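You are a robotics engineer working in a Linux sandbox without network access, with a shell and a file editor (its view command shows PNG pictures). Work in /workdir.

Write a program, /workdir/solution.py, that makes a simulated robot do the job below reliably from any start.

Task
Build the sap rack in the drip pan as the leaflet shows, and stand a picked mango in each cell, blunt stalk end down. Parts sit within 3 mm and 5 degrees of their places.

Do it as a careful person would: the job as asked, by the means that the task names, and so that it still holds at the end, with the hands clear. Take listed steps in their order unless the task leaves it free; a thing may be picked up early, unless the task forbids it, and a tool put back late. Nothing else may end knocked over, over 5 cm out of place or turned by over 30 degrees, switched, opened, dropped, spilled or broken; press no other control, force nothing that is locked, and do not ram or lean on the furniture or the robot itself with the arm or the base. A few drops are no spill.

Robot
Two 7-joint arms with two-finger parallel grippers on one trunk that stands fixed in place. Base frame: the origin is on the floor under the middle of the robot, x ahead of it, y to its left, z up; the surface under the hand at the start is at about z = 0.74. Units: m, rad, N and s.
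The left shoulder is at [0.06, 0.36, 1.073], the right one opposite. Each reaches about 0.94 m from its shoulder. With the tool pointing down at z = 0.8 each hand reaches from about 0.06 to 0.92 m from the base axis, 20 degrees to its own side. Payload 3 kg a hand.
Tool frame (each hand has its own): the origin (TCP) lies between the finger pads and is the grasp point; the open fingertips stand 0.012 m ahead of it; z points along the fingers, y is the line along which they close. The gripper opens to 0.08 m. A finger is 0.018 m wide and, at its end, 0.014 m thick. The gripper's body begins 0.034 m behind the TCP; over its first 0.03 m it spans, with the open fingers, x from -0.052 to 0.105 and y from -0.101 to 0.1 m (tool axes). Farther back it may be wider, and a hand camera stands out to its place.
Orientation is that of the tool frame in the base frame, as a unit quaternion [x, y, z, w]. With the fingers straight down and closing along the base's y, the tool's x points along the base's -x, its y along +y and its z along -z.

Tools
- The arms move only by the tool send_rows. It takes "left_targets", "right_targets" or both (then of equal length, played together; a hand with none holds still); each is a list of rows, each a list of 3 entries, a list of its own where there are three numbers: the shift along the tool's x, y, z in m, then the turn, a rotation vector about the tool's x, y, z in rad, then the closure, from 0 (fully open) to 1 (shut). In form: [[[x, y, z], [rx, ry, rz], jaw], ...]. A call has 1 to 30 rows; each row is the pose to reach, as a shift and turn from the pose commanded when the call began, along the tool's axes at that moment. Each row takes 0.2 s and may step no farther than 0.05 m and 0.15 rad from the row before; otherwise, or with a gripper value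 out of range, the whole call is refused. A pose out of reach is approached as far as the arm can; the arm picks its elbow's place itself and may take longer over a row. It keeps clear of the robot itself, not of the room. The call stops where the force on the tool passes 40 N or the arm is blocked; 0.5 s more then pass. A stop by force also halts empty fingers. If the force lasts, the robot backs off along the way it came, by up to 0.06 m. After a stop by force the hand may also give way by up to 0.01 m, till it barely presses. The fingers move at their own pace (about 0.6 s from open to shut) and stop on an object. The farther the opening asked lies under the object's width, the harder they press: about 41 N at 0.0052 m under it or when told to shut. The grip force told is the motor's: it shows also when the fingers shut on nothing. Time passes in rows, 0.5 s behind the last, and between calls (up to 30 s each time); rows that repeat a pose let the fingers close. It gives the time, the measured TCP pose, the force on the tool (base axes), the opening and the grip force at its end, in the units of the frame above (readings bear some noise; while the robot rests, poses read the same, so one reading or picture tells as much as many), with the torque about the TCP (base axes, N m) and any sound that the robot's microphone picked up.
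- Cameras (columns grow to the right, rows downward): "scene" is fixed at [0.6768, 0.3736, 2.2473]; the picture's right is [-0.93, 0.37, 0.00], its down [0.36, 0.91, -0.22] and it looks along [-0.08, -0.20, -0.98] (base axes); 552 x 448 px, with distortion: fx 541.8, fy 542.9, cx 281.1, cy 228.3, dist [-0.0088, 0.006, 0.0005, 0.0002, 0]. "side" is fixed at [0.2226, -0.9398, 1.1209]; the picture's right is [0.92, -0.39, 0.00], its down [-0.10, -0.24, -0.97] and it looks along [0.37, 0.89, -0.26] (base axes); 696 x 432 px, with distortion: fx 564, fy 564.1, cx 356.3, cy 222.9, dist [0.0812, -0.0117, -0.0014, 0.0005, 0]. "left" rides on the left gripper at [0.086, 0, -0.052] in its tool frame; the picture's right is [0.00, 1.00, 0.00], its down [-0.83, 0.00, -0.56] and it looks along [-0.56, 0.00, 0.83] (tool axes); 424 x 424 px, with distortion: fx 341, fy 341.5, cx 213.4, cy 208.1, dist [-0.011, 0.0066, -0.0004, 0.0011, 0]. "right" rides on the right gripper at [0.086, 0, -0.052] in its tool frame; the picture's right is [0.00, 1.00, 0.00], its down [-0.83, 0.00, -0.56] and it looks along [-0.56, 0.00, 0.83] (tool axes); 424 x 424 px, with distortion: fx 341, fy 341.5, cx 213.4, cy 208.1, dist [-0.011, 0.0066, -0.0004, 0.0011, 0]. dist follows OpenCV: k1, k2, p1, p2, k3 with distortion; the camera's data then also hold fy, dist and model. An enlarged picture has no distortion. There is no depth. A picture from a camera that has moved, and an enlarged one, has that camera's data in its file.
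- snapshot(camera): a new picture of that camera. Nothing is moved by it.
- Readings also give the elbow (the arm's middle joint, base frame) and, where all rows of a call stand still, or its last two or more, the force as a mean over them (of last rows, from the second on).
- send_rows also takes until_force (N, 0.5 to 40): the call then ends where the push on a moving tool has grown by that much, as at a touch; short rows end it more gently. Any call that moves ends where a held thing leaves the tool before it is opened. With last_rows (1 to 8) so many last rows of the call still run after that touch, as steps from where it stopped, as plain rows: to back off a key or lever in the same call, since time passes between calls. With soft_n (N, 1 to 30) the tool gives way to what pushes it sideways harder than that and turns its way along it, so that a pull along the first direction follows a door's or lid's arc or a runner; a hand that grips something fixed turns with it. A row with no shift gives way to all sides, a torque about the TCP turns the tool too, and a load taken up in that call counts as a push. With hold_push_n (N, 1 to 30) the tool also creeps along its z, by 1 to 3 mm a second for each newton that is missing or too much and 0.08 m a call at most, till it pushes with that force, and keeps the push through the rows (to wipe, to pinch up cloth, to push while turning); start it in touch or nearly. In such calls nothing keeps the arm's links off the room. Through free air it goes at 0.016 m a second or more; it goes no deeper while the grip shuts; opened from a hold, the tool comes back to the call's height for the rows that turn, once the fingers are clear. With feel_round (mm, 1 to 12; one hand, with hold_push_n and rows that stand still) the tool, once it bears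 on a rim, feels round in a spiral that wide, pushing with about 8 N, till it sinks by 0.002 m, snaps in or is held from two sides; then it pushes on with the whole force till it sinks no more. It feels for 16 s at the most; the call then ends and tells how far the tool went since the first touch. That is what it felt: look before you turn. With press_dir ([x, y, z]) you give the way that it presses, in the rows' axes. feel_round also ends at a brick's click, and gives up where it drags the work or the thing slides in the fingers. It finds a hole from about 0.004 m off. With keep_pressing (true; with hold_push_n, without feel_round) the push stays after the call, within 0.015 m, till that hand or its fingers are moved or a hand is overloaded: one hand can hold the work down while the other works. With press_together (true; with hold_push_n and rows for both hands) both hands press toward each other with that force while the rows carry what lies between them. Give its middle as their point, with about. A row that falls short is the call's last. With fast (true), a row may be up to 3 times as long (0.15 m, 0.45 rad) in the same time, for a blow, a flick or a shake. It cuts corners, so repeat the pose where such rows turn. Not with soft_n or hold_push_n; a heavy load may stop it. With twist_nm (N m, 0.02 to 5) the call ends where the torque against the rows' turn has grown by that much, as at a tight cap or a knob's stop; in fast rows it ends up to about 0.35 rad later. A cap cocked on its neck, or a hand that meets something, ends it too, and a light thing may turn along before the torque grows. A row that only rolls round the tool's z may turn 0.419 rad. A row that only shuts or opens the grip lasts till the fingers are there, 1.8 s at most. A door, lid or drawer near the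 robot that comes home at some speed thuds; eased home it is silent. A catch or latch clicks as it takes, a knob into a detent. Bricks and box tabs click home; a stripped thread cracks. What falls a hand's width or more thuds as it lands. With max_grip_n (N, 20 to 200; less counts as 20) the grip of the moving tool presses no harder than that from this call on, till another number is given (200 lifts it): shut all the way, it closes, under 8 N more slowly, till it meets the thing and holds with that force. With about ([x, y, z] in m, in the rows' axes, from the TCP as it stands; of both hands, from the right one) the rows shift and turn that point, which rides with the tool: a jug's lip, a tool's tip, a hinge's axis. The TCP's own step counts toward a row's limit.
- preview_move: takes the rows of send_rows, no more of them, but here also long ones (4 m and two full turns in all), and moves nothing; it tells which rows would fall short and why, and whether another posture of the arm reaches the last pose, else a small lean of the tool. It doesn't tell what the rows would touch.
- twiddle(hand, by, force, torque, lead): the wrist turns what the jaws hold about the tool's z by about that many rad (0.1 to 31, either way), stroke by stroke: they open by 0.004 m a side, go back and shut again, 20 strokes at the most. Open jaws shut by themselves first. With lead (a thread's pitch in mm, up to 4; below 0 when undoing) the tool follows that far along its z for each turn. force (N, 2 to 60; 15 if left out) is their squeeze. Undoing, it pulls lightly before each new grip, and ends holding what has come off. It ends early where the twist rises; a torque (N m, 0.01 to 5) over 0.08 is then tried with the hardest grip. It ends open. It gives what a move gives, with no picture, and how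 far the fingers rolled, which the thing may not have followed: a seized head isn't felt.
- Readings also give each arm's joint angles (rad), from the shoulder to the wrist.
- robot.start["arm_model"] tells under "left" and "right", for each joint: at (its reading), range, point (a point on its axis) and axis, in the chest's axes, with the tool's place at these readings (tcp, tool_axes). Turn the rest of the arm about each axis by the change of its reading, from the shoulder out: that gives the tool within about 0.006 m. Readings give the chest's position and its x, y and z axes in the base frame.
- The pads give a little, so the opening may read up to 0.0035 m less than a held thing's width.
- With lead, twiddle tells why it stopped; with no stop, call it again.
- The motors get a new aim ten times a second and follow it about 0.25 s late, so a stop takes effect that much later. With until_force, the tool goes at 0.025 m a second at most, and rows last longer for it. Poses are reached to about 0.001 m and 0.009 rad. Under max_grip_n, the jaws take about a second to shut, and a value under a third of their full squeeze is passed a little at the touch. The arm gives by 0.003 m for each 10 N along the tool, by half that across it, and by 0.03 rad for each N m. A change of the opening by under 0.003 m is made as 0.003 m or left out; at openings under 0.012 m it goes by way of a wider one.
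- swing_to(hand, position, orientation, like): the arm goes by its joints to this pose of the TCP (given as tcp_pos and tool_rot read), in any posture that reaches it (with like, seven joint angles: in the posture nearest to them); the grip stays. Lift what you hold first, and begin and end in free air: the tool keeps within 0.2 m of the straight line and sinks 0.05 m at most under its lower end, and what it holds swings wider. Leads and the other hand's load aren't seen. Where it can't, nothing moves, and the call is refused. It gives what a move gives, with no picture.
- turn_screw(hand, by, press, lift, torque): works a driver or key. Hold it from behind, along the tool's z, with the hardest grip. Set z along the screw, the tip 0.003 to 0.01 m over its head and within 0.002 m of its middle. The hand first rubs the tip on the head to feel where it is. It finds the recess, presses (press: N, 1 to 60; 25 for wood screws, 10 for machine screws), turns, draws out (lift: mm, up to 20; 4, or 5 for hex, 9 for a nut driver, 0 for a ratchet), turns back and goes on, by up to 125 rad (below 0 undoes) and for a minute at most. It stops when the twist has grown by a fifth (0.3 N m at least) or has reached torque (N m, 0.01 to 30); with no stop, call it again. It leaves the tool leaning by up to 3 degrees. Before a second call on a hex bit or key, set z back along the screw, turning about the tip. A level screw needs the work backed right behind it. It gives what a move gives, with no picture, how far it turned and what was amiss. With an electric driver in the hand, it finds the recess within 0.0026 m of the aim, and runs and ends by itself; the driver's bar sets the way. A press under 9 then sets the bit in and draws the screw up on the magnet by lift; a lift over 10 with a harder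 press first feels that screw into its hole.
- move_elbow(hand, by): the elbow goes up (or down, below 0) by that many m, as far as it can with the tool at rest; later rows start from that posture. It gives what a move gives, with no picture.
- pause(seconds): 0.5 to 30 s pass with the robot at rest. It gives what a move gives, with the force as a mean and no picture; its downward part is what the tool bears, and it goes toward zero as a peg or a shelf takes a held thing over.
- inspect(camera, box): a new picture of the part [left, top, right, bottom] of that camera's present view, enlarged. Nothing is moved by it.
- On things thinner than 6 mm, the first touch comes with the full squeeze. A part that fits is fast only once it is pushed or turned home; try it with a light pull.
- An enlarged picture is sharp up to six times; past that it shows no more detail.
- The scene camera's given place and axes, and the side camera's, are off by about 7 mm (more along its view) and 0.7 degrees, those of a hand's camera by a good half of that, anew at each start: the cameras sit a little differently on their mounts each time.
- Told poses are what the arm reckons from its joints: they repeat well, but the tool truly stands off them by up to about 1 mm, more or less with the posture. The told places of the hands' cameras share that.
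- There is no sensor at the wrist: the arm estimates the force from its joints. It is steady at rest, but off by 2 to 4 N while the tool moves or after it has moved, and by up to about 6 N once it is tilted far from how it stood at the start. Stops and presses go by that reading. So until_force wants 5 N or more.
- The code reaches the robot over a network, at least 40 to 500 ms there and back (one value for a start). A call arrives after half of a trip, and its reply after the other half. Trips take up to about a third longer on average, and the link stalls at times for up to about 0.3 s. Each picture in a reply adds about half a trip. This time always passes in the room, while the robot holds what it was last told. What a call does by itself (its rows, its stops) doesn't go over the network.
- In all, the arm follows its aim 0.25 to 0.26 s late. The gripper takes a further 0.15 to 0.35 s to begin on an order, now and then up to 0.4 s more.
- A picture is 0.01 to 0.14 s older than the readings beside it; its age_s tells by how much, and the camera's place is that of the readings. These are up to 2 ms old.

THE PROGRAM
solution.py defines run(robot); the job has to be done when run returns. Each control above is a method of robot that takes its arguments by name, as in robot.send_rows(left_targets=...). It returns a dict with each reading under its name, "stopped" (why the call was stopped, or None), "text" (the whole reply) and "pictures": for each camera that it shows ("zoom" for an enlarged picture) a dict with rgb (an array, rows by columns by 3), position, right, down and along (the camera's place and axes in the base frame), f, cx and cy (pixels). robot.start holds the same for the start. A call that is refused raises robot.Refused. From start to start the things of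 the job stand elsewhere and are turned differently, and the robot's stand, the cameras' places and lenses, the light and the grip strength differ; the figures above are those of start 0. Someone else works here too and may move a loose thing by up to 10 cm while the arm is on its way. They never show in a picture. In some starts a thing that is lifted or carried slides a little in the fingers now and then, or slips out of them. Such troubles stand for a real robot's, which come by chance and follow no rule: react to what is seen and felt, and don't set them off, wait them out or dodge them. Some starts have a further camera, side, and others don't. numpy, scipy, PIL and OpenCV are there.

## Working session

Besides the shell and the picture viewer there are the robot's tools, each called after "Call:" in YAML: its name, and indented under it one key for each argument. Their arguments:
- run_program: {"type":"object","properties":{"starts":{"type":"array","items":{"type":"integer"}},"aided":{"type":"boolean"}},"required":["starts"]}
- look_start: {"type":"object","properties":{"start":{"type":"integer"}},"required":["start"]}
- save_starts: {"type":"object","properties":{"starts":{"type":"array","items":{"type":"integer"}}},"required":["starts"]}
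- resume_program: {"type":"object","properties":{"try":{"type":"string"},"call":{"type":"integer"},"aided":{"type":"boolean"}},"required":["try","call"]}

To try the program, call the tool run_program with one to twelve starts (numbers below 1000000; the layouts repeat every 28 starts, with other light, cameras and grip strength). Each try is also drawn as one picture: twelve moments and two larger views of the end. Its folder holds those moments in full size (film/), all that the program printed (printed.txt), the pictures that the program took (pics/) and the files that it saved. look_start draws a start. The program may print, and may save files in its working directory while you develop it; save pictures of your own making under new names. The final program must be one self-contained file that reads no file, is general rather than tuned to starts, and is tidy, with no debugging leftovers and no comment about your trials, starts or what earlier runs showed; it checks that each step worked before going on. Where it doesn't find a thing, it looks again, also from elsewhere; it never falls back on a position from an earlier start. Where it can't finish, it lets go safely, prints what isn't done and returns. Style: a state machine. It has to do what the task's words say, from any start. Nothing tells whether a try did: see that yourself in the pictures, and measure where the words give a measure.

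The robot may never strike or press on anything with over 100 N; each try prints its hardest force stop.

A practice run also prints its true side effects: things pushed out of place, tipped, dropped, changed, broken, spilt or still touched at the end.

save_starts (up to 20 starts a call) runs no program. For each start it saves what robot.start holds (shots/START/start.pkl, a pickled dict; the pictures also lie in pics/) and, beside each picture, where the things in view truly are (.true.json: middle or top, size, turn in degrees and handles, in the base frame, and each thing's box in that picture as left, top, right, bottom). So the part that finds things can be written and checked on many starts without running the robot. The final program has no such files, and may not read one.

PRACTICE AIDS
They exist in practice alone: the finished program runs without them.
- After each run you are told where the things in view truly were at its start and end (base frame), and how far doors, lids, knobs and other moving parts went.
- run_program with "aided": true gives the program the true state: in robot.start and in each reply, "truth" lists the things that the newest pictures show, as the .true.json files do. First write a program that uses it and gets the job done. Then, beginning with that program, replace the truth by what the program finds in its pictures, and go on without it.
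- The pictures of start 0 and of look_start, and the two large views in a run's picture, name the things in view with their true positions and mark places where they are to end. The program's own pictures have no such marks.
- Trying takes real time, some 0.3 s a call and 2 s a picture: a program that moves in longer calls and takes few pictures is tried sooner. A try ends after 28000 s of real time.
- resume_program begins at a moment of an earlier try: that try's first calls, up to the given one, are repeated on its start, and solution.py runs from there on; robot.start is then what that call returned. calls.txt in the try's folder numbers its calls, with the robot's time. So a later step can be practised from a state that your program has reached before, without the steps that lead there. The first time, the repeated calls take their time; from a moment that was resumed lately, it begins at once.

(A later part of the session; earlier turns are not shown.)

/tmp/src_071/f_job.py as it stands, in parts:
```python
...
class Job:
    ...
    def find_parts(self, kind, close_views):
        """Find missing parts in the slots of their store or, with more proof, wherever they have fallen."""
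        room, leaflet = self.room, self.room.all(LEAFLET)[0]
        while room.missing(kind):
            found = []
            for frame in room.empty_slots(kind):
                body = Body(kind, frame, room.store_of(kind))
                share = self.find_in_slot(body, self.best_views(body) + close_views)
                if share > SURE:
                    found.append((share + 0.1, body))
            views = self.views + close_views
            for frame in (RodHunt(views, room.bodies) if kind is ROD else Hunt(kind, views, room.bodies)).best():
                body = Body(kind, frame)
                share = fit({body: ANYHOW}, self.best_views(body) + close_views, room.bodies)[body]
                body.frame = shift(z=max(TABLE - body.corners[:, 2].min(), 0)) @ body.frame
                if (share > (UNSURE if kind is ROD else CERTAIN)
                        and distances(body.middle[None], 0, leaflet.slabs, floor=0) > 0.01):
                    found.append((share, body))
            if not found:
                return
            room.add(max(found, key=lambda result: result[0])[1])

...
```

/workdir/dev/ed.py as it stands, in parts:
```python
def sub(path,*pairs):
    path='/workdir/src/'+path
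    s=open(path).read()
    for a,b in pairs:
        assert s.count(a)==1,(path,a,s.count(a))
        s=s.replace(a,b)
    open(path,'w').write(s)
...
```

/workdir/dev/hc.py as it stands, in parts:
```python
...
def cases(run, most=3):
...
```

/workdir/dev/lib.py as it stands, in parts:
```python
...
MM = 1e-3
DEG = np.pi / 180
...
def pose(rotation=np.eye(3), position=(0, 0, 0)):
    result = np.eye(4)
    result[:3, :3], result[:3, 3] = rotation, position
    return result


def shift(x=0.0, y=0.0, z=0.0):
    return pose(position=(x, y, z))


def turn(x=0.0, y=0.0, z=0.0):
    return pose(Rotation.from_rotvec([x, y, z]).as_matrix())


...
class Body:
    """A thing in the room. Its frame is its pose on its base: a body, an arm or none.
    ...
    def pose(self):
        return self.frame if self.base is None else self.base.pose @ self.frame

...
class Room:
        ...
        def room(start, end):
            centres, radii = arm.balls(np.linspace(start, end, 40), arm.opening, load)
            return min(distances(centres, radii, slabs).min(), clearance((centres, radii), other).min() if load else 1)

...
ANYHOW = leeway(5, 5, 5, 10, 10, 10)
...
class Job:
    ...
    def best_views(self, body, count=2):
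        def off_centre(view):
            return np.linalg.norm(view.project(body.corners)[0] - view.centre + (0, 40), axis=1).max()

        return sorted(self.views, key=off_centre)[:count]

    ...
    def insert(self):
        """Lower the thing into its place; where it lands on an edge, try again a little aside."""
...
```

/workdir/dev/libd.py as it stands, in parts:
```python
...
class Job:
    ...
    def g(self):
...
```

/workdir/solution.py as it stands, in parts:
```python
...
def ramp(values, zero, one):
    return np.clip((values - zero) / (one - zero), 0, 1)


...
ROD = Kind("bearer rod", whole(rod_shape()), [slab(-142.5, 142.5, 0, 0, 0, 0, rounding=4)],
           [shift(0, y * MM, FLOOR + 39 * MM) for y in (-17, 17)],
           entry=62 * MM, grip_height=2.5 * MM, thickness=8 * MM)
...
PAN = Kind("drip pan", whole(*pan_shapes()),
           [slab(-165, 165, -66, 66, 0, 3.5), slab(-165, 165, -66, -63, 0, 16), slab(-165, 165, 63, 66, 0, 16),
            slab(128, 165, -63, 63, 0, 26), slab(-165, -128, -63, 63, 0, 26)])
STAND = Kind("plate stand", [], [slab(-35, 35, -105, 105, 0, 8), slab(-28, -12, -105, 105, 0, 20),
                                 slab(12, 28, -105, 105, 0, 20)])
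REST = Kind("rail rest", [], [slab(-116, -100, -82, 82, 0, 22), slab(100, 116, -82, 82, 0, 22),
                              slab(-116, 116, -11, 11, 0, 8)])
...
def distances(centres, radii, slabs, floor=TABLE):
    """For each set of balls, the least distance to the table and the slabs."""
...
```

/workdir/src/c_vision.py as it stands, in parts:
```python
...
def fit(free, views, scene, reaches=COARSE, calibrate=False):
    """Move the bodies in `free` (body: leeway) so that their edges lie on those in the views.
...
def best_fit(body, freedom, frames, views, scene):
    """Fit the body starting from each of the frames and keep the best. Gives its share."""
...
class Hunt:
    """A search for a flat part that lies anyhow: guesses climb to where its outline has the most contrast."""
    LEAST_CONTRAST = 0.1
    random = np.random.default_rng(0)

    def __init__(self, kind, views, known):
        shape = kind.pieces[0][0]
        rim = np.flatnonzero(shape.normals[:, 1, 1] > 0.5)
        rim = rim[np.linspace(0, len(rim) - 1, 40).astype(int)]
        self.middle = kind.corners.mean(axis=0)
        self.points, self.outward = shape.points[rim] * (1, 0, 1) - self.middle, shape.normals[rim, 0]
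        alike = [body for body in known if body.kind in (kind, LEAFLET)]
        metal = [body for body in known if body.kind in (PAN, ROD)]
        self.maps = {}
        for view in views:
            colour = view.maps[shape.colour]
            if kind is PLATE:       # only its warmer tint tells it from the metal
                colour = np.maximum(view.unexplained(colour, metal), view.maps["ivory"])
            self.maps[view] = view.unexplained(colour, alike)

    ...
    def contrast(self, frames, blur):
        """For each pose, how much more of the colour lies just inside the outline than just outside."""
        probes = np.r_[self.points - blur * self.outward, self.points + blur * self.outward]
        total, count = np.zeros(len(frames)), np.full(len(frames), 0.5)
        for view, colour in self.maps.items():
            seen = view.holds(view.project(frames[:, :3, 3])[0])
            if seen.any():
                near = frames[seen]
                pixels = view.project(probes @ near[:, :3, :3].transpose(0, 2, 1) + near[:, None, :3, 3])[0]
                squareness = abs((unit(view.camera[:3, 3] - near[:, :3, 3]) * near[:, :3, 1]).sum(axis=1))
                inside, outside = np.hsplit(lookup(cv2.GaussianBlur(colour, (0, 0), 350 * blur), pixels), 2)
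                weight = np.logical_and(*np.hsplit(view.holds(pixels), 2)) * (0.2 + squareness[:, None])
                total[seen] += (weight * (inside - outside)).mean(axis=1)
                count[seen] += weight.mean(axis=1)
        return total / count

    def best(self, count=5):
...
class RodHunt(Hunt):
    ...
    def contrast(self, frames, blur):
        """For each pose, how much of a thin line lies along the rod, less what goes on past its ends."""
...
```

```bash
cd /workdir && cat > dev/h3.py <<'E'
import sys; sys.path.insert(0, '/workdir/dev')
from hc import *
for job, kind, close, t, call in cases('071_start234'):
    H = Hunt(kind, job.views + close, job.room.bodies)
    pan = job.room.pan
    best = None
    for s in (-8, 8):
        b = Body(kind, shift(*t['centre']) @ turn(z=t['yaw'] * DEG) @ turn(y=s * DEG) @ shift(*-H.middle))
        sh = fit({b: ANYHOW}, job.best_views(b) + close, job.room.bodies)[b]
        print('truth start', s, f'share {sh:.2f}', b.middle / MM, [H.contrast((b.pose @ shift(*H.middle))[None], k * MM).round(2) for k in (10, 5, 2)])
    for f in H.best():
        b = Body(kind, f); c = H.contrast((f @ shift(*H.middle))[None], 2 * MM)
        sh = fit({b: ANYHOW}, job.best_views(b) + close, job.room.bodies)[b]
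        print('  ', b.middle / MM, f'up {b.pose[2,2]:.2f} n {b.pose[2,1]:.2f} contrast', c, f'share {sh:.2f}')
    G = np.concatenate([g[H.contrast(g, 10 * MM).argsort()[-16:]] for g in map(H.guesses, H.maps)])
    near = np.linalg.norm(G[:, :3, 3] - t['centre'], axis=1) < 0.04
    print('near starts', near.sum(), abs(G[near, 2, 1]).round(1), H.contrast(G[near], 10 * MM).round(2))
E
python3 dev/h3.py
```

```text
truth start -8 share 0.48 [481.68   6.11 797.28] [array([0.16]), array([0.1]), array([0.04])]
truth start 8 share 0.89 [481.8    6.79 799.05] [array([0.18]), array([0.18]), array([0.12])]
   [1080.37  334.47  858.26] up 0.08 n 0.40 contrast [0.19] share 0.30
   [944.85 704.72 836.6 ] up 0.06 n 0.91 contrast [0.19] share 0.46
   [ 252.72 -392.4   835.89] up 0.72 n 0.22 contrast [0.17] share 0.12
   [1084.57 -242.61  853.67] up 0.76 n -0.65 contrast [0.17] share 0.07
   [964.77 709.57 822.48] up 0.82 n 0.45 contrast [0.17] share 0.42
near starts 50 [0.8 0.6 0.3 1.  0.2 0.1 0.9 0.8 0.4 0.  0.3 1.  0.7 0.9 0.9 0.3 0.5 0.9 0.9 0.1 1.  0.2 1.  0.8 0.8 0.2 1.  0.2 0.1 0.1 0.7 1.  1.  0.1 0.3 1.  1.  0.8 0.3 0.9 0.9 0.8 0.6 0.9 0.8 0.2 0.5 0.1 0.6
 0.1] [0.08 0.08 0.09 0.09 0.09 0.09 0.09 0.11 0.12 0.09 0.09 0.1  0.11 0.11 0.12 0.09 0.09 0.09 0.09 0.09 0.1  0.1  0.1  0.11 0.11 0.09 0.09 0.09 0.1  0.1  0.1  0.1  0.1  0.1  0.1  0.11 0.11 0.12 0.12
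 0.12 0.13 0.07 0.08 0.08 0.08 0.08 0.09 0.09 0.09 0.1 ]
truth start -8 share 0.45 [481.48   6.11 797.97] [array([0.16]), array([0.09]), array([0.03])]
truth start 8 share 0.92 [481.47   6.09 798.88] [array([0.19]), array([0.2]), array([0.13])]
   [1071.91  334.18  855.46] up 0.80 n -0.59 contrast [0.27] share 0.32
   [184.61 142.5  776.83] up -0.00 n 0.99 contrast [0.25] share 0.09
   [185.97 140.22 801.01] up 0.07 n 0.98 contrast [0.25] share 0.07
   [188.01 161.67 816.36] up 0.35 n -0.87 contrast [0.25] share 0.16
   [ 189.49 -113.83  811.28] up 0.40 n 0.91 contrast [0.25] share 0.17
near starts 22 [0.  0.8 1.  0.7 1.  0.9 1.  0.6 0.1 0.8 0.  1.  0.7 1.  0.7 0.1 0.9 0.5 0.1 0.9 0.8 1. ] [0.15 0.1  0.1  0.12 0.09 0.11 0.09 0.09 0.09 0.09 0.09 0.1  0.1  0.08 0.08 0.08 0.08 0.09 0.1  0.12 0.12 0.12]
truth start -8 share 0.47 [481.34   6.14 797.88] [array([0.16]), array([0.09]), array([0.03])]
truth start 8 share 0.91 [481.11   6.23 798.84] [array([0.19]), array([0.19]), array([0.11])]
   [195.79  86.96 748.63] up -0.63 n 0.78 contrast [0.19] share 0.14
   [1055.05  328.46  873.04] up 0.78 n 0.57 contrast [0.18] share 0.10
   [194.96 343.38 730.37] up 0.76 n 0.63 contrast [0.18] share 0.17
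   [ -12.36 -491.48  766.07] up 0.78 n 0.48 contrast [0.16] share 0.00
   [1014.1   500.12  910.98] up 0.68 n 0.64 contrast [0.17] share 0.29
near starts 37 [1.  1.  0.  0.9 0.  0.4 0.9 0.  0.1 0.9 0.8 0.8 0.6 0.1 1.  0.3 0.5 0.  0.2 0.  0.2 0.2 0.1 1.  0.9 0.8 1.  0.8 1.  0.  0.3 1.  0.9 0.9 1.  0.9 0.9] [0.1  0.08 0.08 0.1  0.12 0.09 0.09 0.09 0.11 0.11 0.07 0.08 0.1  0.08 0.08 0.09 0.09 0.09 0.1  0.1  0.11 0.13 0.09 0.09 0.09 0.09 0.09 0.09 0.1  0.1  0.08 0.08 0.08 0.08 0.09 0.09 0.1 ]
```

```bash
cd /workdir && sed -n '/^def distances/,/^def clearance/p' src/*.py && python3 - <<'E'
import sys; sys.path.insert(0,'/workdir/dev')
from ed import *
sub('c_vision.py',
('''        self.maps = {}
        for view in views:
            colour = view.maps[shape.colour]
''','''        self.carried_over = [piece for body in known if body.kind in (PAN, STAND, REST) for piece in body.slabs]
        self.maps = {}
        for view in views:
            colour = view.maps[shape.colour]
'''),
('''        """For each pose, how much more of the colour lies just inside the outline than just outside."""
''','''        """For each pose, how much more of the colour lies just inside the outline than just outside.

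        It counts for less far from the pan and the stores, where the floor shows round the table.
        """
'''),
('''                count[seen] += weight.mean(axis=1)
        return total / count
''','''                count[seen] += weight.mean(axis=1)
        return total / count / (1 + 2 * ramp(distances(frames[:, None, :3, 3], 0, self.carried_over, floor=0), 0.1, 0.25))
'''))
E
./build.sh debug; cp runs/final_v3.py solution.py; python3 dev/h3.py | grep -v "^near\|^ 0\."; cat > dev/h4.py <<'E'
import sys; sys.path.insert(0, '/workdir/dev')
from hc import *
out = []
for run in sorted(d[5:] for p in sys.argv[1:] for d in glob.glob(f'runs/{p}*')):
    for job, kind, close, t, call in cases(run, 1):
        sl = [p for b in job.room.bodies if b.kind in (PAN, STAND, REST) for p in b.slabs]
        out.append(round(float(distances(np.array(t['centre'])[None], 0, sl, floor=0)) / MM))
print(sorted(out))
E
python3 dev/h4.py 071 034 038
```

```text
def distances(centres, radii, slabs, floor=TABLE):
    """For each set of balls, the least distance to the table and the slabs."""
    least = (centres[..., 2] - radii).min(axis=-1) - floor
    for frame, half, rounding in slabs:
        outside = abs(apply(inverse(frame), centres)) - half
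        apart = np.linalg.norm(np.maximum(outside, 0), axis=-1) + np.minimum(outside.max(axis=-1), 0)
        least = np.minimum(least, (apart - radii).min(axis=-1) - rounding)
    return least


class Setback(Exception):
    """A step did not work out."""


class NoWay(Setback):
    """A move could not even begin."""


class Arm:
    """One arm with its gripper and camera. `link` holds the robot and its latest readings."""
    MOUNT = shift(0.086, 0, -0.052) @ turn(y=-34.2 * DEG) @ turn(z=90 * DEG)
    WIDE, HALF_OPEN = 0.08, 0.05

    def __init__(self, link, name):
        self.link, self.name = link, name
        self.side = 1 if name == "left" else -1
        start = link.robot.start
        self.chain = Chain(start["arm_model"][name], np.array(start["chest position"]))
        self.shoulder = self.chain.points[1]
        self.lens = start["pictures"][name]
        self.mount, self.cast = self.MOUNT, np.zeros(2)
        self.closure = self.load_width = 0.0
        self.riders = []
        self.grudges = []
        self.rest = self.chain.solve((shift(0.3, self.side * 0.58, TABLE + 0.44) @ POINT_DOWN)[None])[0][0]
        self.parked = self.bulk(self.rest)

    @property
    def other(self):
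        return next(arm for arm in self.link.arms if arm is not self)

    def read(self, key):
        return np.array(self.link.readings[f"{self.name}_{key}"])

    @property
    def pose(self):
        return pose(Rotation.from_quat(self.read("tool_rot")).as_matrix(), self.read("tcp_pos"))

    @property
    def joints(self):
        return self.read("joint angles")

    @property
    def opening(self):
        return float(self.read("gripper_width"))

    @property
    def squeeze(self):
        return float(self.read("grip_force"))

    def links(self, joints):
        """Centres and radii of balls that fill the forearm, for each posture."""
        _, axes, points = self.chain.forward(joints)
        elbow, wrist, hinge = points[:, 3], points[:, 5], axes[:, 5]
        centres = [elbow + (wrist - elbow) * f for f in np.linspace(0, 0.8, 6)]
        centres += [wrist - self.side * hinge * across - (wrist - elbow) * back
                    for across, back in ((0, 0), (0.07, 0), (0.07, 0.2), (0.05, 0.4))]
        return np.stack(centres, axis=1), np.array([0.075] * 3 + [0.06] * 3 + [0.058] * 4)

    def balls(self, joints, opening, load=()):
        """The same for the forearm, the hand and its load."""
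        tools, (links, radii) = self.chain.forward(joints)[0], self.links(joints)
        carried = np.concatenate([hand_balls(opening, self.side), np.reshape(load, (-1, 4))])
        centres = np.einsum("nij,kj->nki", tools[:, :3, :3], carried[:, :3]) + tools[:, None, :3, 3]
        return np.concatenate([centres, links], axis=1), np.r_[carried[:, 3], radii]

    def bulk(self, joints):
        """Balls round the arm in a posture, wide enough for the robot to let the other arm near them."""
        (tool,), _, (points,) = self.chain.forward(joints[None])
        elbow, wrist = points[3], points[5]
        return [ball(*point / MM, radius) for point, radius in (
            (self.shoulder, 205), (self.shoulder - 0.2 * UP, 150), (elbow, 150), ((elbow + wrist) / 2, 130),
            (wrist, 130), (apply(tool, (0, 0, -0.06)), 130))]

    def reluctance(self, postures):
        """A cost for postures like those that have led to trouble; half of it if only the wrist differs."""
        return sum(cost / 2 * (abs(postures - joints)[:, :count].max(axis=1) < 0.3)
                   for joints, cost in self.grudges for count in (4, 7))

    def reaches(self, tool):
        return np.isfinite(self.chain.solve(tool[None])[1][0])

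    def load(self):
        return [(*apply(body.frame, row[:3]), row[3]) for body in self.riders for row in body.kind.balls]

    def send(self, steps, **options):
        """Send shifts and turns as rows. Gives why they were stopped, or None."""
        rows = [[list(map(float, step[:3])), list(map(float, step[3:])), self.closure] for step in steps]
        return self.link.call("send_rows", **{f"{self.name}_targets": rows}, **options)["stopped"]

    def line(self, target, step=0.025, **options):
        """Move the tool straight to the target. Gives why it was stopped, or None."""
        while True:
            way = to_vector(inverse(self.pose) @ target)
            count = int(max(np.linalg.norm(way[:3]) / step, np.linalg.norm(way[3:]) / 0.1)) + 1
            stopped = self.send([way * i / count for i in range(1, min(count, 30) + 1)], **options)
            if stopped or count <= 30:
                return stopped

    def glide(self, target, step=0.025, **options):
        """Move straight through free air. A stop that leaves no force behind was noise in the reading."""
        force = self.read("force")
        for _ in range(3):
            stopped = self.line(target, step, **options)
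            if gap(self.pose, target)[0] < 3 * MM:
                return
            if stopped and np.linalg.norm(self.read("force") - force) > 5:
                break
        raise Setback(f"the {self.name} hand did not get to its goal: {stopped or 'it fell short'}")

    def settle(self, target):
        """Take up what is left of the way to a near target."""
        for _ in range(3):
            distance, angle = gap(self.pose, target)
            if distance < 0.35 * MM and angle < 0.2 * DEG:
                break
            self.glide(target, 0.01)

    def swing(self, joints, halvings=2):
        """Go to a posture by the joints; in shorter legs if the robot finds no way."""
        tool = self.chain.forward(joints[None])[0][0]
        try:
            reply = self.link.call("swing_to", hand=self.name, position=tool[:3, 3].tolist(),
                                   orientation=Rotation.from_matrix(tool[:3, :3]).as_quat().tolist(),
                                   like=joints.tolist())
        except NoWay:
            if not halvings or abs(joints - self.joints).max() < 0.2:
                raise
            self.swing((self.joints + joints) / 2, halvings - 1)
            self.swing(joints, halvings - 1)
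            return
        if reply["stopped"]:
            raise Setback(f"the {self.name} arm was stopped: {reply['stopped']}")

    def set_opening(self, width, **options):
        self.closure = float(np.clip(1 - width / self.WIDE, 0, 1))
        self.send(np.zeros((2, 6)), **options)

    def close_gently(self, width):
        """Take a soft thing with about 10 N. The fingers close in one go: a bare touch can make them snatch."""
        self.set_opening(width - 6.1 * MM, max_grip_n=20)
        self.tighten()

    def tighten(self):
        """Make a gentle grip that is too loose a little firmer, by the least steps that the gripper makes."""
        for _ in range(3):
            if self.squeeze < 6.5:
                self.set_opening(self.WIDE * (1 - self.closure) - (3.1 + (self.squeeze < 1.5)) * MM)

    def take(self, body, grip):
        """Close the fingers on a thing, which then rides with the hand."""
        self.load_width = grip.width
        if body.kind is MANGO:
            self.close_gently(grip.width)
        else:
            self.set_opening(0, max_grip_n=45)
        if not self.holds:
            raise Setback(f"the fingers missed the {body.kind.name}")
        body.rebase(self)
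        body.frame = inverse(grip.frame)

    @property
    def holds(self):
        """Whether the fingers press on something as wide as what they took."""
        return self.squeeze > 1.5 and abs(self.opening - self.load_width) < 0.2 * self.load_width + 1.5 * MM

    def aim(self, rotation, point, distance):
        """The tool pose with this orientation whose camera sees the point clear of the fingers."""
        seen_at = apply(self.mount, unit(np.array([0, -0.1, 1])) * distance)
        return pose(rotation[:3, :3], point - rotation[:3, :3] @ seen_at)

    def look(self, points=None, margin=0.012):
        """A picture of the whole view, or enlarged on the points."""
        size = np.array(self.lens["rgb"].shape[1::-1])
        low, high = np.zeros(2), size
        if points is not None:
            local = apply(inverse(self.pose @ self.mount), points)
            depth = np.maximum(local[:, 2:], 0.03)
            pixels = local[:, :2] / depth * self.lens["f"] + (self.lens["cx"], self.lens["cy"])
            border = margin * self.lens["f"] / depth
            low, high = np.clip((pixels - border).min(0), 0, size), np.clip((pixels + border).max(0), 0, size)
        half = max((high - low).max(), size.max() / 5) / 2
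        middle = np.clip((low + high) / 2, half, size - half)
        box = [int(round(v)) for v in (*(middle - half), *(middle + half))]
        reply = self.link.call("inspect", camera=self.name, box=box)
        return View(next(iter(reply["pictures"].values())), self)


class Link:
    """The robot and its latest readings."""

    def __init__(self, robot):
        self.robot, self.readings = robot, robot.start
        self.arms = [Arm(self, "right"), Arm(self, "left")]

    def call(self, control, **arguments):
        """Use a control and keep its readings. A refusal or a lost load is a setback."""
        try:
            reply = getattr(self.robot, control)(**arguments)
        except self.robot.Refused as refusal:
            raise NoWay(f"{control} was refused: {refusal}") from refusal
        if "left_tcp_pos" in reply:
            self.readings = reply
        if "left the tool" in (reply.get("stopped") or ""):
            raise Setback("a thing has slipped out of the fingers")
        return reply


# ---------------------------------------------------------------- planning

HOVER = 0.13
TOUCH = 8           # N
HALVES = (0, np.pi)
MEETING_PLACE = shift(0.48, 0, TABLE + 0.32)
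AWKWARD = 7.0       # costs of plans
NO_WAY = 50.0


@dataclass
class Grip:
    """The tool's pose in a thing's frame, the width between the fingers (0: shut), and their play round it."""
    frame: np.ndarray
    width: float
    play: float
    cost: float = 0.0
    askew: np.ndarray = None    # the pose in which the fingers come down, if closing them turns the thing

    def on(self, body, height=0.0):
        """The tool's pose on the thing, or drawn up so far from it without scraping a flat part's sides."""
        if self.askew is not None:
            return shift(z=height) @ body.pose @ self.askew
        tool = body.pose @ self.frame
        return shift(*height * unit(UP - tool[2, 1] * tool[:3, 1])) @ tool


@dataclass
class Goal:
    """Where a thing is to go: a pose on a base (None: the table), and which seat of the rack that is."""
    base: Body
    frame: np.ndarray
    seat: int = None
    cost: float = 0.0

    @property
    def pose(self):
        return self.frame if self.base is None else self.base.pose @ self.frame

    @property
    def resting(self):
        """The thing's pose once it has been let go."""
        return self.pose if self.base else lying_mango(*self.frame[:2, 3], heading(self.frame), self.frame[2, 2] < 0)


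@dataclass
class Plan:
    """An arm takes a thing by a grip and brings it to a goal, if it has one."""
    arm: Arm
    body: Body
    grip: Grip
    goal: Goal
    over_thing: np.ndarray      # the postures above the two ends
    over_goal: np.ndarray
    cost: float


def across_mango(x, lean, flip, under, yaw, roll):
    """The tool's pose with the fingers on both sides of a mango, and the mango's width between them."""
    frame = (shift(x * MM) @ turn(z=5 * DEG) @ turn(x=under) @ turn(z=yaw * DEG) @ turn(x=roll * DEG)
             @ shift(z=0.3 * abs(roll) * MM) @ turn(y=-lean * DEG) @ POINT_DOWN @ turn(z=flip))
    skin = apply(inverse(frame), MANGO.pieces[0][0].points)
    between = skin[(abs(skin[:, ::2] - (0, MM)) < (9 * MM, 8 * MM)).all(axis=1), 1]
    return frame @ shift(y=(between.min() + between.max()) / 2), np.ptp(between)


def mango_grip(x, lean, flip, under, yaw=0, roll=0):
    """Fingers that come down askew turn a mango half way into line. Taken near its tip, it swings or slides."""
    frame, width = across_mango(x, lean, flip, under, yaw / 2, roll)
    askew, breadth = across_mango(x, lean, flip, under, yaw, roll)
    return Grip(frame, width, breadth - width + 12 * MM, (x / 15) ** 4 / 2 + (yaw / 14) ** 2 + abs(roll) / 6, askew)


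def mango_grips(slanted):
    if slanted:
        ways = [mango_grip(*way) for way in product(
            (0, -16, -26), (-20, 0, 20, 38, 48), HALVES, HALVES, span(33, 11), (0, -10, 10, -18, 18))]
        return [way for way in ways if way.width + way.play < Arm.WIDE + 2 * MM]
    stances = ((48, np.pi), (38, np.pi), (26, np.pi), (10, np.pi), (20, 0), (5, 0))
    return [replace(mango_grip(x, lean, flip, under), cost=cost)
            for (x, cost), (lean, flip), under in product(((-15, 0), (-19, 1.5)), stances, HALVES)]


def rod_grips(slanted):
    """The higher grips are for a rod that lies on the table."""
    return [Grip(shift(x * MM) @ turn(y=lean * DEG) @ shift(z=height) @ POINT_DOWN @ turn(z=flip),
                 ROD.thickness, 10 * MM, abs(lean) / 8 + abs(x) / 15 + (height - ROD.grip_height) / MM)
            for x, lean, height, flip in product(span(80 * slanted, 40), span(24, 12),
                                                 (ROD.grip_height, 6.6 * MM), HALVES)]


def face_grips(kind, slanted):
    stances = [(0, 0), (0, 12), (0, 24)]
    if slanted:
        stances += [(x, lean) for x in (20, 44) for lean in (12, 24, 36, 48, 60)]
    return [Grip(shift(side * x * MM, 0, kind.grip_height) @ turn(y=side * lean * DEG) @ POINT_DOWN @ turn(z=flip),
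                 kind.thickness, 10 * MM, min(lean / 8, 2 + lean / 24))
            for (x, lean), side, flip in product(stances, (-1, 1), HALVES) if lean or side > 0]


@cache
def grips(kind, slanted=False):
    """The ways to hold a sort of thing with only the fingers meeting it. Slanted grips are for awkward places."""
    ways = mango_grips(slanted) if kind is MANGO else rod_grips(slanted) if kind is ROD else face_grips(kind, slanted)
    hand = np.array([row for row in hand_balls(0, 1) if row[2] < -0.03])
    return [way for way in ways
            if distances(apply(way.frame, hand[:, :3]), hand[:, 3], kind.slabs, floor=-1) > -0.5 * MM]


def headlong(kind):
    """The frame on a flat part's upper edge that is upright when the part stands on its head."""
    return shift(z=kind.corners[:, 2].max()) @ turn(y=np.pi)


def foot_grips(kind):
    """The ways to take a flat part that stands on its head."""
    return [replace(way, frame=headlong(kind) @ way.frame) for way in grips(kind, slanted=True)]


def righting_grips(body):
    """The ways to take a low part that leans on something: upright fingers stand it on its edge as they close."""
< truncated lines 340-1102 >
        if not room.loose(kinds[0]):
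            raise Setback(f"one {kinds[0].name} is missing")
        self.doubtful = [body for body in self.doubtful if body.kind in kinds[1:]
                         and room.cost_to_seat(body, room.free_seats(body.kind)) > 2 * AWKWARD]
        detours = (room.detour(body, room.free_seats(body.kind)) for body in self.doubtful)
        self.plan = next(filter(None, detours), None) or room.next_move(kinds[0])
        if not self.plan:
            raise Setback(f"there is no way to bring the next {kinds[0].name} to the rack")
        return State.APPROACH

    # ------------------------------------------------------------ taking a thing

    def approach(self):
        """Come down over the thing, measuring it on the way. If it lies otherwise than planned, plan anew."""
        arm, body, grip = self.plan.arm, self.plan.body, self.plan.grip
        planned = body.pose
        self.take_turn(arm)
        arm.set_opening(grip.width + grip.play)
        self.room.travel(arm, self.plan.over_thing)
        for height in (HOVER, 0.05):
            arm.glide(grip.on(body, height))
            self.measure_target(body, [arm.look((body.base or body).corners)])
            distance, angle = gap(planned, body.pose)
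            if distance > 10 * MM or angle > 10 * DEG or not arm.reaches(grip.on(body)):
                arm.glide(shift(z=HOVER - height) @ arm.pose)
                return State.CHOOSE
        return State.GRASP if grip.width else State.DRAG

    def measure_target(self, body, views):
        """Measure the thing that is about to be taken, with as much leeway as its place gives it."""
        scene = self.room.bodies
        if body.base:
            self.confirm(body.base, ON_TABLE, views)
        if body.kind is ROD:
            if body.base is not self.pan:   # in the rack, it shows no more from above than the slots tell
                fit({body: IN_STORE}, views, scene, FINE)
        elif body.base and body.base is not self.pan:
            if self.find_in_slot(body, views) < CERTAIN:
                raise Setback(f"the {body.kind.name} is not in its slot")
        elif body.kind in FLAT_PARTS:
            self.confirm(body, IN_RACK if body.base else ANYHOW, views)
        elif body.base or body.pose[2, 3] > TABLE + 0.03:
            self.confirm(body, ANYHOW, views)
        else:
            if body.kind is MANGO and fit({body: LYING}, views, scene)[body] < 0.7:
                self.identify(body, views)
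            self.confirm(body, LYING, views)

    def grasp(self):
        """Close the fingers on the thing and lift it straight out."""
        arm, body, grip = self.plan.arm, self.plan.body, self.plan.grip
        tool, lifted, near, high = (grip.on(body, height) for height in (0, 0.025, 0.04, HOVER))
        arm.settle(near)
        arm.glide(tool, 5 * MM, until_force=TOUCH)
        arm.settle(tool)
        arm.take(body, grip)
        self.failed_inserts = 0
        arm.glide(lifted, 5 * MM, until_force=2 * TOUCH)
        arm.glide(high)
        return State.CARRY if self.plan.goal else State.HAND_OVER

    def drag(self):
        """Press the shut fingertips on a fallen part, draw it out into the open and look where it has got to."""
        arm, body, grip = self.plan.arm, self.plan.body, self.plan.grip
        arm.glide(grip.on(body, 0.02))
        if not arm.line(grip.on(body, -0.01), 2.5 * MM, until_force=TOUCH):
            raise Setback(f"the fingertips did not meet the {body.kind.name}")
        arm.line(self.plan.goal.pose @ inverse(body.pose) @ arm.pose, 4 * MM, hold_push_n=TOUCH)
        arm.glide(shift(z=HOVER) @ arm.pose)
        return State.SURVEY

    def hand_over(self):
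        """Pass a part that can't be put anywhere as it is held to the other hand, which takes it by its faces."""
        (body,) = [body for arm in self.arms for body in arm.riders]
        giver, taker, grip = body.base, body.base.other, self.room.second_grip(body)
        self.take_turn(giver)
        taker.set_opening(grip.width + 2 * grip.play)
        self.room.meet(body, grip)
        for back in (HOVER, 0.05):
            taker.glide(grip.on(body) @ shift(z=-back), 0.01)
            places = slid(body, giver.pose, 10 * MM, 5 * MM, 30 * DEG)
            if not giver.holds or trace(body, BY_ITS_EDGES, places, [taker.look()], self.room.bodies) < UNSURE:
                raise Setback(f"the {body.kind.name} is not seen in the {giver.name} hand")
        taker.settle(grip.on(body) @ shift(z=-0.03))
        taker.glide(grip.on(body), 5 * MM, until_force=TOUCH)
        taker.take(body, grip)
        self.failed_inserts = 0
        self.withdraw(giver)
        return State.CHOOSE

    # ------------------------------------------------------------ placing it

    def tool_at_goal(self, height=0.0):
        return shift(z=height) @ self.plan.goal.pose @ inverse(self.plan.body.frame)

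    def look_at_load(self):
        """Pictures of the thing in the hand and of its goal, from that hand and from the watching one."""
        arm, body, goal = self.plan.arm, self.plan.body, self.plan.goal
        views = [arm.look()]
        if self.watching:
            views.append(arm.other.look(np.r_[body.corners, apply(goal.pose, body.kind.corners)], 0.04))
        return views

    def telling(self, views):
        """A rod mirrors what is round it: its outline shows only in how it changes the watcher's picture."""
        if self.plan.body.kind is not ROD:
            return views
        return [view.changes(self.backdrop) for view in views if view.arm is not self.plan.arm]

    def keep_hold(self):
        """See that the load is still between the fingers."""
        arm, body = self.plan.arm, self.plan.body
        if not arm.holds:
            raise Setback(f"the {body.kind.name} has slipped out of the fingers")
        if body.kind is MANGO:
            arm.tighten()

    def measure_load(self):
        """Find how the thing lies in the fingers, and where its goal is."""
        arm, body, goal = self.plan.arm, self.plan.body, self.plan.goal
        self.keep_hold()
        views = self.look_at_load()
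        if goal.base.pieces() and (self.watching or body.kind is not MANGO):
            self.confirm(goal.base, UNMOVED, views)
        views = self.telling(views)
        load = Body(GRIPPED_MANGO if body.kind is MANGO else body.kind, body.frame, arm)
        scene = [other for other in self.room.bodies if other is not body]
        places = slid(load, arm.pose, 20 * MM, 15 * MM, (81 if body.kind is MANGO else 45) * DEG)
        if views and trace(load, IN_HAND.get(body.kind, FLAT_IN_HAND), places, views, scene) > UNSURE:
            body.frame = load.frame

    def carry(self):
        """Bring the thing over its goal. If it has shifted in the fingers, plan anew."""
        arm, body, goal = self.plan.arm, self.plan.body, self.plan.goal
        self.keep_hold()
        self.take_turn(arm)
        self.room.travel(arm, self.plan.over_goal)
        arm.glide(self.tool_at_goal(HOVER))
        if goal.base is None:
            return State.LAY_DOWN
        self.watching = self.room.watch(arm, apply(goal.pose, body.kind.corners).mean(axis=0))
        if body.kind is ROD:
            self.backdrop = self.look_at_load()[-1]
            return State.INSERT
        self.measure_load()
        distance, angle = gap(inverse(body.frame), self.plan.grip.frame)
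        return State.CHOOSE if distance > 5 * MM or angle > 5 * DEG else State.INSERT

    def insert(self):
        """Lower the thing into its place; where it lands on an edge, try again a little aside."""
        arm, body, goal = self.plan.arm, self.plan.body, self.plan.goal
        entry = body.kind.entry
        self.failed_inserts += 1
        for aside in (0, 1, -1, 2, -2):
            arm.glide(self.tool_at_goal(entry + 8 * MM))
            self.measure_load()
            place = goal.pose @ shift(aside * MM * (body.kind is not MANGO))
            arm.settle(shift(z=entry + 4 * MM) @ place @ inverse(body.frame))
            way = [place @ step for step in body.kind.way_in if goal.base is self.pan]
            if all(map(self.lower, way + [shift(z=-0.7 * MM) @ place])):
                return State.RELEASE
            arm.glide(shift(z=0.01) @ arm.pose, 5 * MM)
        raise Setback(f"the {body.kind.name} does not go into its place")

    def lower(self, place):
        """Lead the load to this pose till it meets something. Gives whether it got down far enough."""
        arm, body = self.plan.arm, self.plan.body
        arm.line(place @ inverse(body.frame), 2.5 * MM, until_force=TOUCH)
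        return body.pose[2, 3] - place[2, 3] < (7 if body.kind is MANGO else 2.7) * MM

    def lay_down(self):
        """Lower a mango onto the table. If it hangs tilted, the table turns it back between the fingers."""
        arm, tool = self.plan.arm, self.tool_at_goal()
        self.keep_hold()
        arm.line(shift(z=-2 * MM) @ tool, 5 * MM, until_force=TOUCH)
        if gap(arm.pose, tool)[0] > 16 * MM:
            raise Setback("the mango does not come to lie on the table")
        return State.RELEASE

    def release(self):
        """Open the fingers and draw them straight up."""
        arm, body, goal = self.plan.arm, self.plan.body, self.plan.goal
        body.rebase(goal.base)
        body.seat = goal.seat
        self.doubtful = [other for other in self.doubtful if other is not body]
        if goal.seat is None or body.kind is not MANGO:
            body.pose = goal.resting
        arm.set_opening(arm.opening + 0.01)
        arm.glide(shift(z=0.04) @ arm.pose, 5 * MM, until_force=TOUCH)
        arm.glide(shift(z=HOVER - 0.04) @ arm.pose)
        return State.CHECK if goal.base is self.pan else State.CHOOSE

    def check(self):
        """See that the thing sits in its seat. If it sits badly, it counts as loose and is taken again."""
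        arm, body = self.plan.arm, self.plan.body
        views = self.look_at_load()
        self.take_turn(arm)
        if self.room.overlook(arm, self.pan):
            views.insert(0, arm.look())
        self.confirm(self.pan, UNMOVED, views)
        views = self.telling(views)
        if views and self.review(body, views) < UNSURE:
            body.seat = None
            raise Setback(f"the {body.kind.name} is not seen in its place")
        return State.CHOOSE

    # ------------------------------------------------------------ trouble and the end

    def inspect(self):
        """See that all still sits as it should."""
        self.examine_rack(self.close_views(self.pan))
        if any(self.room.missing(kind) for kind in LEAFLET_ORDER):
            raise Setback("something has left the rack")
        return State.CHOOSE if self.room.steps_left() else State.FINISH

    def recover(self):
        """Back away from the trouble, so as to look at everything anew."""
        if self.plan:
            self.plan.arm.grudges += [(posture, 2) for posture in (self.plan.over_thing, self.plan.over_goal)
                                      if posture is not None]
            self.plan = None
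        for arm in self.arms:
            self.withdraw(arm)
        return State.SURVEY

    def withdraw(self, arm):
        """Forget a load that is gone, let go of anything else, and get clear of the other hand and the things."""
        if arm.riders and not arm.holds:
            self.room.forget(*arm.riders)
        if not arm.riders and arm.squeeze > 1.5:
            arm.set_opening(arm.opening + 0.01)
        if not arm.riders and gap(arm.pose, arm.other.pose)[0] < 1.2 * HOVER:
            arm.line(arm.pose @ shift(z=-HOVER), 0.01, until_force=2 * TOUCH)
        rise = TABLE + 0.24 - arm.pose[2, 3]
        if rise > 0.01:
            arm.line(shift(z=min(rise, HOVER)) @ arm.pose, 0.01, until_force=2 * TOUCH)

    def set_down(self, arm, body):
        """Let go of a load once it rests on something: in a spare place, or anywhere on the table."""
        room = self.room
        self.take_turn(arm)
        plan = room.plan(body, room.spare_places(body))
        spare = [shift(z=HOVER) @ plan.goal.pose @ inverse(body.frame)] if plan else []
        anywhere = [pose(arm.pose[:3, :3], (x, y, TABLE + 2 * HOVER)) for x, y in room.free_spots(body)]
        any(room.visit(arm, tools) for tools in (spare, anywhere) if tools)
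        drop = body.corners[:, 2].min() - TABLE + 0.02
        if not arm.line(shift(z=-drop) @ arm.pose, 5 * MM, until_force=TOUCH):
            raise Setback(f"there is nothing to set the {body.kind.name} down on")
        body.rebase(None)
        self.withdraw(arm)

    def finish(self):
        """Leave the hands empty and clear, and tell what is not done."""
        for arm in self.arms:
            with suppress(Setback):
                self.withdraw(arm)
                for body in list(arm.riders):
                    self.set_down(arm, body)
        for arm in self.arms:
            with suppress(Setback):
                self.room.park(arm)
        undone = [kind.name for kind in LEAFLET_ORDER for _ in self.room.free_seats(kind)]
        undone += [body.kind.name for body in self.amiss]
        if undone:
            print(f"Not seen in place: {', '.join(undone)}.")
        else:
            print("The rack is built and the mangoes stand in it.")
        return State.DONE


def run(robot):
    Job(robot).run()
truth start -8 share 0.48 [481.68   6.11 797.28] [array([0.16]), array([0.1]), array([0.04])]
truth start 8 share 0.89 [481.8    6.79 799.05] [array([0.18]), array([0.18]), array([0.12])]
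   [481.22   6.43 802.26] up 0.99 n 0.01 contrast [0.14] share 0.42
   [502.82 -18.6  819.55] up 0.17 n 0.83 contrast [0.11] share 0.22
truth start -8 share 0.45 [481.48   6.11 797.97] [array([0.16]), array([0.09]), array([0.03])]
truth start 8 share 0.92 [481.47   6.09 798.88] [array([0.19]), array([0.2]), array([0.13])]
   [481.49   6.44 802.43] up 0.99 n -0.02 contrast [0.15] share 0.60
   [185.66 133.39 795.24] up 0.04 n 0.99 contrast [0.13] share 0.07
   [183.56 129.12 755.04] up 0.09 n 1.00 contrast [0.11] share 0.11
 1.  0.6 0.1 0.8 0.  1.  0.7 1.  0.7 0.1 0.9 0.5 0.1 0.9 1.  0.8] [0.06 0.07 0.07 0.07 0.07 0.07 0.07 0.09 0.1  0.15 0.08 0.08 0.08 0.08 0.08 0.08 0.06 0.06 0.06 0.07 0.08 0.07 0.07 0.08 0.08 0.08 0.08 0.09 0.1  0.1  0.1  0.1  0.12 0.08 0.09 0.09 0.1  0.12 0.07
truth start -8 share 0.47 [481.34   6.14 797.88] [array([0.16]), array([0.09]), array([0.03])]
truth start 8 share 0.91 [481.11   6.23 798.84] [array([0.19]), array([0.19]), array([0.11])]
   [481.11   6.19 798.96] up 0.99 n 0.02 contrast [0.14] share 0.90
[3, 5, 10, 11, 16, 16, 17, 19, 20, 20, 21, 21, 23, 25, 26, 26, 26, 28, 33, 33, 33, 33, 34, 34, 34, 35, 36, 37, 38, 39, 39, 39, 46, 46, 47, 47, 48, 50, 50, 52, 54, 54, 54, 59, 64, 64, 65, 65, 68, 71, 71, 71, 71, 71, 72, 72, 76, 77, 77, 77, 78, 78, 78, 78, 78, 78, 79, 79, 81, 83, 84, 92, 93, 111]
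```

```bash
cd /workdir && python3 - <<'E'
import sys; sys.path.insert(0,'/workdir/dev')
from ed import *
sub('c_vision.py',
('''        return total / count / (1 + 2 * ramp(distances(frames[:, None, :3, 3], 0, self.carried_over, floor=0), 0.1, 0.25))
''','''        remoteness = ramp(distances(frames[:, None, :3, 3], 0, self.carried_over, floor=0), 0.1, 0.25)
        return total / count / (1 + 2 * remoteness)
'''),
('''    LEAST_CONTRAST = 0.1
''','''    LEAST_CONTRAST = 0.08
'''))
sub('f_job.py',
('''                body = Body(kind, frame)
                share = fit({body: ANYHOW}, self.best_views(body) + close_views, room.bodies)[body]
''','''                body = Body(kind, frame)
                starts = [frame @ shift(z=z * MM) for z in ((0,) if kind is ROD else (0, -4, 4))]
                share = best_fit(body, ANYHOW, starts, self.best_views(body) + close_views, room.bodies)
'''))
E
./build.sh debug; cp runs/final_v3.py solution.py; (timeout 570 python3 dev/hc.py plate,rail,divider 071_start23[0-5] > /tmp/a.txt &  timeout 570 python3 dev/hc.py plate,rail,divider 071_start23[6-9] 071_start24 > /tmp/b.txt; wait); cat /tmp/a.txt /tmp/b.txt
```

```text
071_start233 129 end plate [435. 223. 792.] tilt 0 WRONG 8 at [433.28 223.45 799.46] 5s
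{'end plate': '10/11', 'side rail': '5/5', 'cell divider': '7/7'}
{'end plate': '16/16', 'side rail': '5/5', 'cell divider': '6/6'}
```

```bash
cd /workdir && awk -F'[][]' '($2>=98 && $2<=114) || ($2>=266 && $2<=274) || ($2>=314 && $2<=322) || ($2>=571 && $2<=604)' runs/071_start236/debug.txt | grep -v "^\[[0-9]*\]   \|mango\|rod\|side rail\|divider\|share 0.0\|leaflet\|drip\|stand\|rest" | cut -c1-140; grep -c "lost" runs/071_start*/debug.txt | tr '\n' ' '; grep -h "NOTE lost" -B3 runs/071_start23[159]/debug.txt runs/071_start240/debug.txt | cut -c1-110
```

```text
[98] fit133 end plate share 0.84 moved [-3.03 -5.16 -0.68 -4.8   1.36 -1.07] at [ 573.43 -102.82  769.  ] 172.4
[98] fit134 end plate share 0.58 moved [-1.26 -0.16  0.5  -1.69 -0.71 -0.88] at [ 909.69 -587.42  844.02] -1.0
[98] fit135 end plate share 0.39 moved [ 1.48  0.48  1.08  1.45 -0.93 -3.18] at [923.53 -99.48 787.56] 2.9
[98] fit136 end plate share 0.37 moved [-0.03 -1.04  0.16  1.41  0.7  -0.69] at [ 933.21 -610.9   804.39] -176.5
[98] fit137 end plate share 0.47 moved [-0.08 -1.56  1.88 -2.69  0.5  -1.83] at [876.56 158.6  743.75] 98.1
[98] == choose cpu 58s real 296s
[98] NOTE rescue right end plate cost 0.3
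[98] == approach cpu 58s real 296s
[99] right at [ 453.5 -254.6 1048.1] F [0.3 1.5 0.4] w 0.0449 g 0.2
[102] fit138 end plate share 0.93 moved [-0.5  -0.12 -0.6  -0.34  0.03 -0.21] at [ 574.   -102.35  769.28] 172.5
[104] fit139 end plate share 0.91 moved [ 0.12  0.52  0.33  0.34 -0.07  0.17] at [ 573.85 -102.5   768.69] 172.5
[104] == grasp cpu 58s real 303s
[108] right at [ 590.5 -125.5  776.9] F [-1.4  0.2 -0.3] w 0.0449 g 0.1
[112] right at [ 590.1 -125.5  777. ] F [-1.3  1.1 -0.8] w 0.0339 g 41.7
[113] right at [ 589.3 -131.8  801.1] F [-1.7  0.4 -1.7] w 0.0339 g 42.3
[114] NOTE lost send_rows [ 586. -152.  868.] 
[114] SETBACK a thing has slipped out of the fingers
[114] == recover cpu 58s real 309s
[266] fit313 end plate share 1.00 moved [ 0.53 -0.96 -0.38 -0.16  0.13  0.25] at [ 592.31 -111.12  761.91] 167.9
[268] fit314 end plate share 0.99 moved [-0.64  0.05  0.4   0.18  0.01 -0.23] at [ 592.85 -111.63  761.78] 167.9
[268] == grasp cpu 122s real 623s
[272] stopped: stopped in row 9 (right hand): the force on the tool changed by as much as was asked; the commanded pose now l
[272] right at [ 572.4 -127.8  776.7] F [-0.9  1.4 -0.8] w 0.0445 g 0.3
[273] stopped: stopped in row 1 (right hand): the force on the tool changed by as much as was asked; the commanded pose now l
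[273] right at [ 572.4 -128.1  776.6] F [-0.7  1.1 -0.9] w 0.0445 g 0.1
[274] stopped: stopped in row 1 (right hand): the force on the tool changed by as much as was asked; the commanded pose now l
[274] right at [ 572.3 -128.   776.7] F [-1.1  1.  -1.3] w 0.0445 g 0.1
[274] SETBACK the right hand did not get to its goal: stopped in row 1 (right hand): the force on the tool changed by as much as was asked; 
[274] == recover cpu 122s real 625s
[314] fit370 end plate share 0.96 moved [ 0.67 -0.62 -0.3   0.03 -0.05 -0.08] at [ 592.9  -110.57  760.79] -12.0
[316] fit371 end plate share 0.97 moved [0.76 0.1  0.59 0.2  0.02 0.13] at [ 593.52 -111.32  760.77] -12.0
[316] == grasp cpu 143s real 753s
[320] stopped: stopped in row 8 (right hand): the force on the tool changed by as much as was asked; the commanded pose now l
[320] right at [ 573.1 -128.4  776.6] F [-1.2  1.3 -0.1] w 0.0445 g 0.1
[321] stopped: stopped in row 2 (right hand): the force on the tool changed by as much as was asked; the commanded pose now l
[321] right at [ 573.2 -128.3  776.6] F [-1.   1.  -0.4] w 0.0445 g 0.0
[322] stopped: stopped in row 1 (right hand): the force on the tool changed by as much as was asked; the commanded pose now l
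[322] right at [ 573.3 -128.2  776.7] F [-1.   1.7 -0.5] w 0.0445 g 0.6
[322] SETBACK the right hand did not get to its goal: stopped in row 1 (right hand): the force on the tool changed by as much as was asked; 
[322] == recover cpu 143s real 756s
[571] fit742 end plate share 0.82 moved [ 3.94 -1.82 -1.98  1.07 -1.43 -2.37] at [ 489.96 -111.51  741.42] -11.9
[571] fit743 end plate share 0.32 moved [-0.01 -0.08 -0.36 -0.76  0.21  0.72] at [ 956.   -637.88  866.1 ] -94.8
[571] fit744 end plate share 0.38 moved [-1.84  3.77  1.42  2.85  1.82  2.49] at [873.09 151.06 746.55] 92.9
[571] fit745 end plate share 0.47 moved [-0.94 -0.51  1.35  0.64  0.5  -0.1 ] at [ 937.61 -605.71  818.76] -1.1
[571] fit746 end plate share 0.46 moved [ 0.9  -3.56  0.03 -2.48 -1.65  1.45] at [878.22 155.42 738.9 ] 97.0
[571] == choose cpu 276s real 1414s
[571] NOTE rescue left end plate cost 1.4
[571] == approach cpu 277s real 1415s
[573] left at [ 300.4  579.9 1179.9] F [ 0.7  0.  -0.2] w 0.0449 g 0.0
[577] fit747 end plate share 0.86 moved [-0.72  0.03  1.76  0.6  -0.12 -0.11] at [ 488.9  -113.08  742.75] -12.0
[579] fit748 end plate share 0.93 moved [ 0.14  0.14  0.18  0.06  0.01 -0.14] at [ 488.99 -113.29  742.89] -12.0
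[579] == grasp cpu 277s real 1421s
[583] left at [ 466.9 -126.8  756.5] F [ 1.8 -0.1  0.1] w 0.0449 g 0.1
[587] left at [ 466.5 -126.2  756.4] F [ 1.4  0.2 -0.8] w 0.0339 g 42.1
[588] left at [ 466.2 -126.5  781.5] F [ 1.4  0.5 -0.9] w 0.0339 g 41.3
[589] == hand_over cpu 277s real 1424s
[590] right at [ 300.  -579.8 1180. ] F [-0.2  1.4 -0.3] w 0.0254 g 0.0
[595] fit749 end plate share 0.73 moved [ 0.46  0.33  0.04  0.14  0.4  -0.05] at [ 480.12   -0.3  1059.87] -29.7
[595] fit750 end plate share 0.73 moved [ 0.02  0.01 -0.07  0.    0.03  0.  ] at [ 480.14   -0.25 1059.82] -29.7
[595] fit751 end plate share 0.73 moved [ 0.46  0.33  0.04  0.14  0.4  -0.05] at [ 480.12   -0.3  1059.87] -29.7
[597] fit752 end plate share 0.93 moved [-0.36 -0.17  0.56 -0.12  0.13  0.02] at [ 479.64   -0.71 1060.34] -29.6
[601] right at [ 476.   -67.9 1110.9] F [-1.2  2.9 -1.1] w 0.0254 g 0.0
[602] right at [ 476.4  -67.8 1111. ] F [-0.9  3.3 -1.1] w 0.0043 g 41.3
[603] left at [ 473.5    0.2 1088.8] F [ 0.1  0.3 -0.4] w 0.0441 g 0.1
[604] NOTE lost send_rows [ 476.  -68. 1111.] thud
[604] SETBACK a thing has slipped out of the fingers
[604] == recover cpu 278s real 1436s
runs/071_start230/debug.txt:0 runs/071_start231/debug.txt:1 runs/071_start232/debug.txt:0 runs/071_start233/debug.txt:0 runs/071_start234/debug.txt:0 runs/071_start235/debug.txt:4 runs/071_start236/debug.txt:2 runs/071_start237/debug.txt:0 runs/071_start238/debug.txt:0 runs/071_start239/debug.txt:1 runs/071_start240/debug.txt:1 runs/071_start241/debug.txt:0 [278] == grasp cpu 77s real 538s
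[282] left at [570.1 338.7 778.1] F [1.  0.6 0.2] w 0.0168 g 0.1
[286] left at [570.7 337.5 777.8] F [ 0.9  0.8 -0.4] w 0.0048 g 34.4
[287] NOTE lost send_rows [571. 339. 802.] 
--
[146] == grasp cpu 82s real 448s
[150] left at [637.8  20.1 771. ] F [ 0.6 -0.8  0.3] w 0.0445 g 0.0
[154] left at [637.3  19.4 771. ] F [ 1.2 -1.5  0.7] w 0.0338 g 40.8
[155] NOTE lost send_rows [638.  18. 788.] 
--
[199] == grasp cpu 107s real 561s
[203] left at [644.8  12.3 769.3] F [ 0.1 -0.7 -0.7] w 0.0445 g 0.1
[207] left at [644.1  12.8 768.9] F [-0.9 -0.3 -1.5] w 0.0338 g 40.9
[208] NOTE lost send_rows [645.  12. 794.] 
--
[643] == grasp cpu 209s real 1254s
[647] left at [379.2 -57.5 753.6] F [-0.8  0.2 -1.3] w 0.046 g 0.0
[651] left at [380.  -57.9 753.2] F [-1.2  0.3 -1.7] w 0.035 g 41.1
[652] NOTE lost send_rows [379. -58. 778.] 
--
[719] == choose cpu 233s real 1372s
[719] plan left cell divider seat None cost 1.7 lean 12 x -20 camx 1.0 az 90 [ 0.91  0.71  0.14  1.48 -0.36  0
[719] == carry cpu 235s real 1378s
[723] NOTE lost swing_to [ 464. -254.  906.] 
--
[401] right at [ 701.7 -176.1  756.1] F [-1.2  2.1 -0.8] w 0.0458 g 0.1
[405] right at [ 701.8 -175.6  755.5] F [-0.7  0.9 -0.8] w 0.0349 g 29.0
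[406] right at [ 702.3 -176.8  781.2] F [ 0.8  3.1 -2.9] w 0.0349 g 29.1
[407] NOTE lost send_rows [ 702. -176.  868.] 
--
[145] right at [ 557.3 -349.1  832.5] F [-1.3 -0.4  1.6] w 0.0149 g 0.2
[149] right at [ 557.1 -349.4  831.6] F [-1.1  0.6  1.6] w 0.0046 g 24.0
[150] right at [ 557.4 -349.4  857. ] F [-0.1 -0.1  0.8] w 0.0055 g 0.1
[151] NOTE lost send_rows [ 557. -349.  862.] 
```

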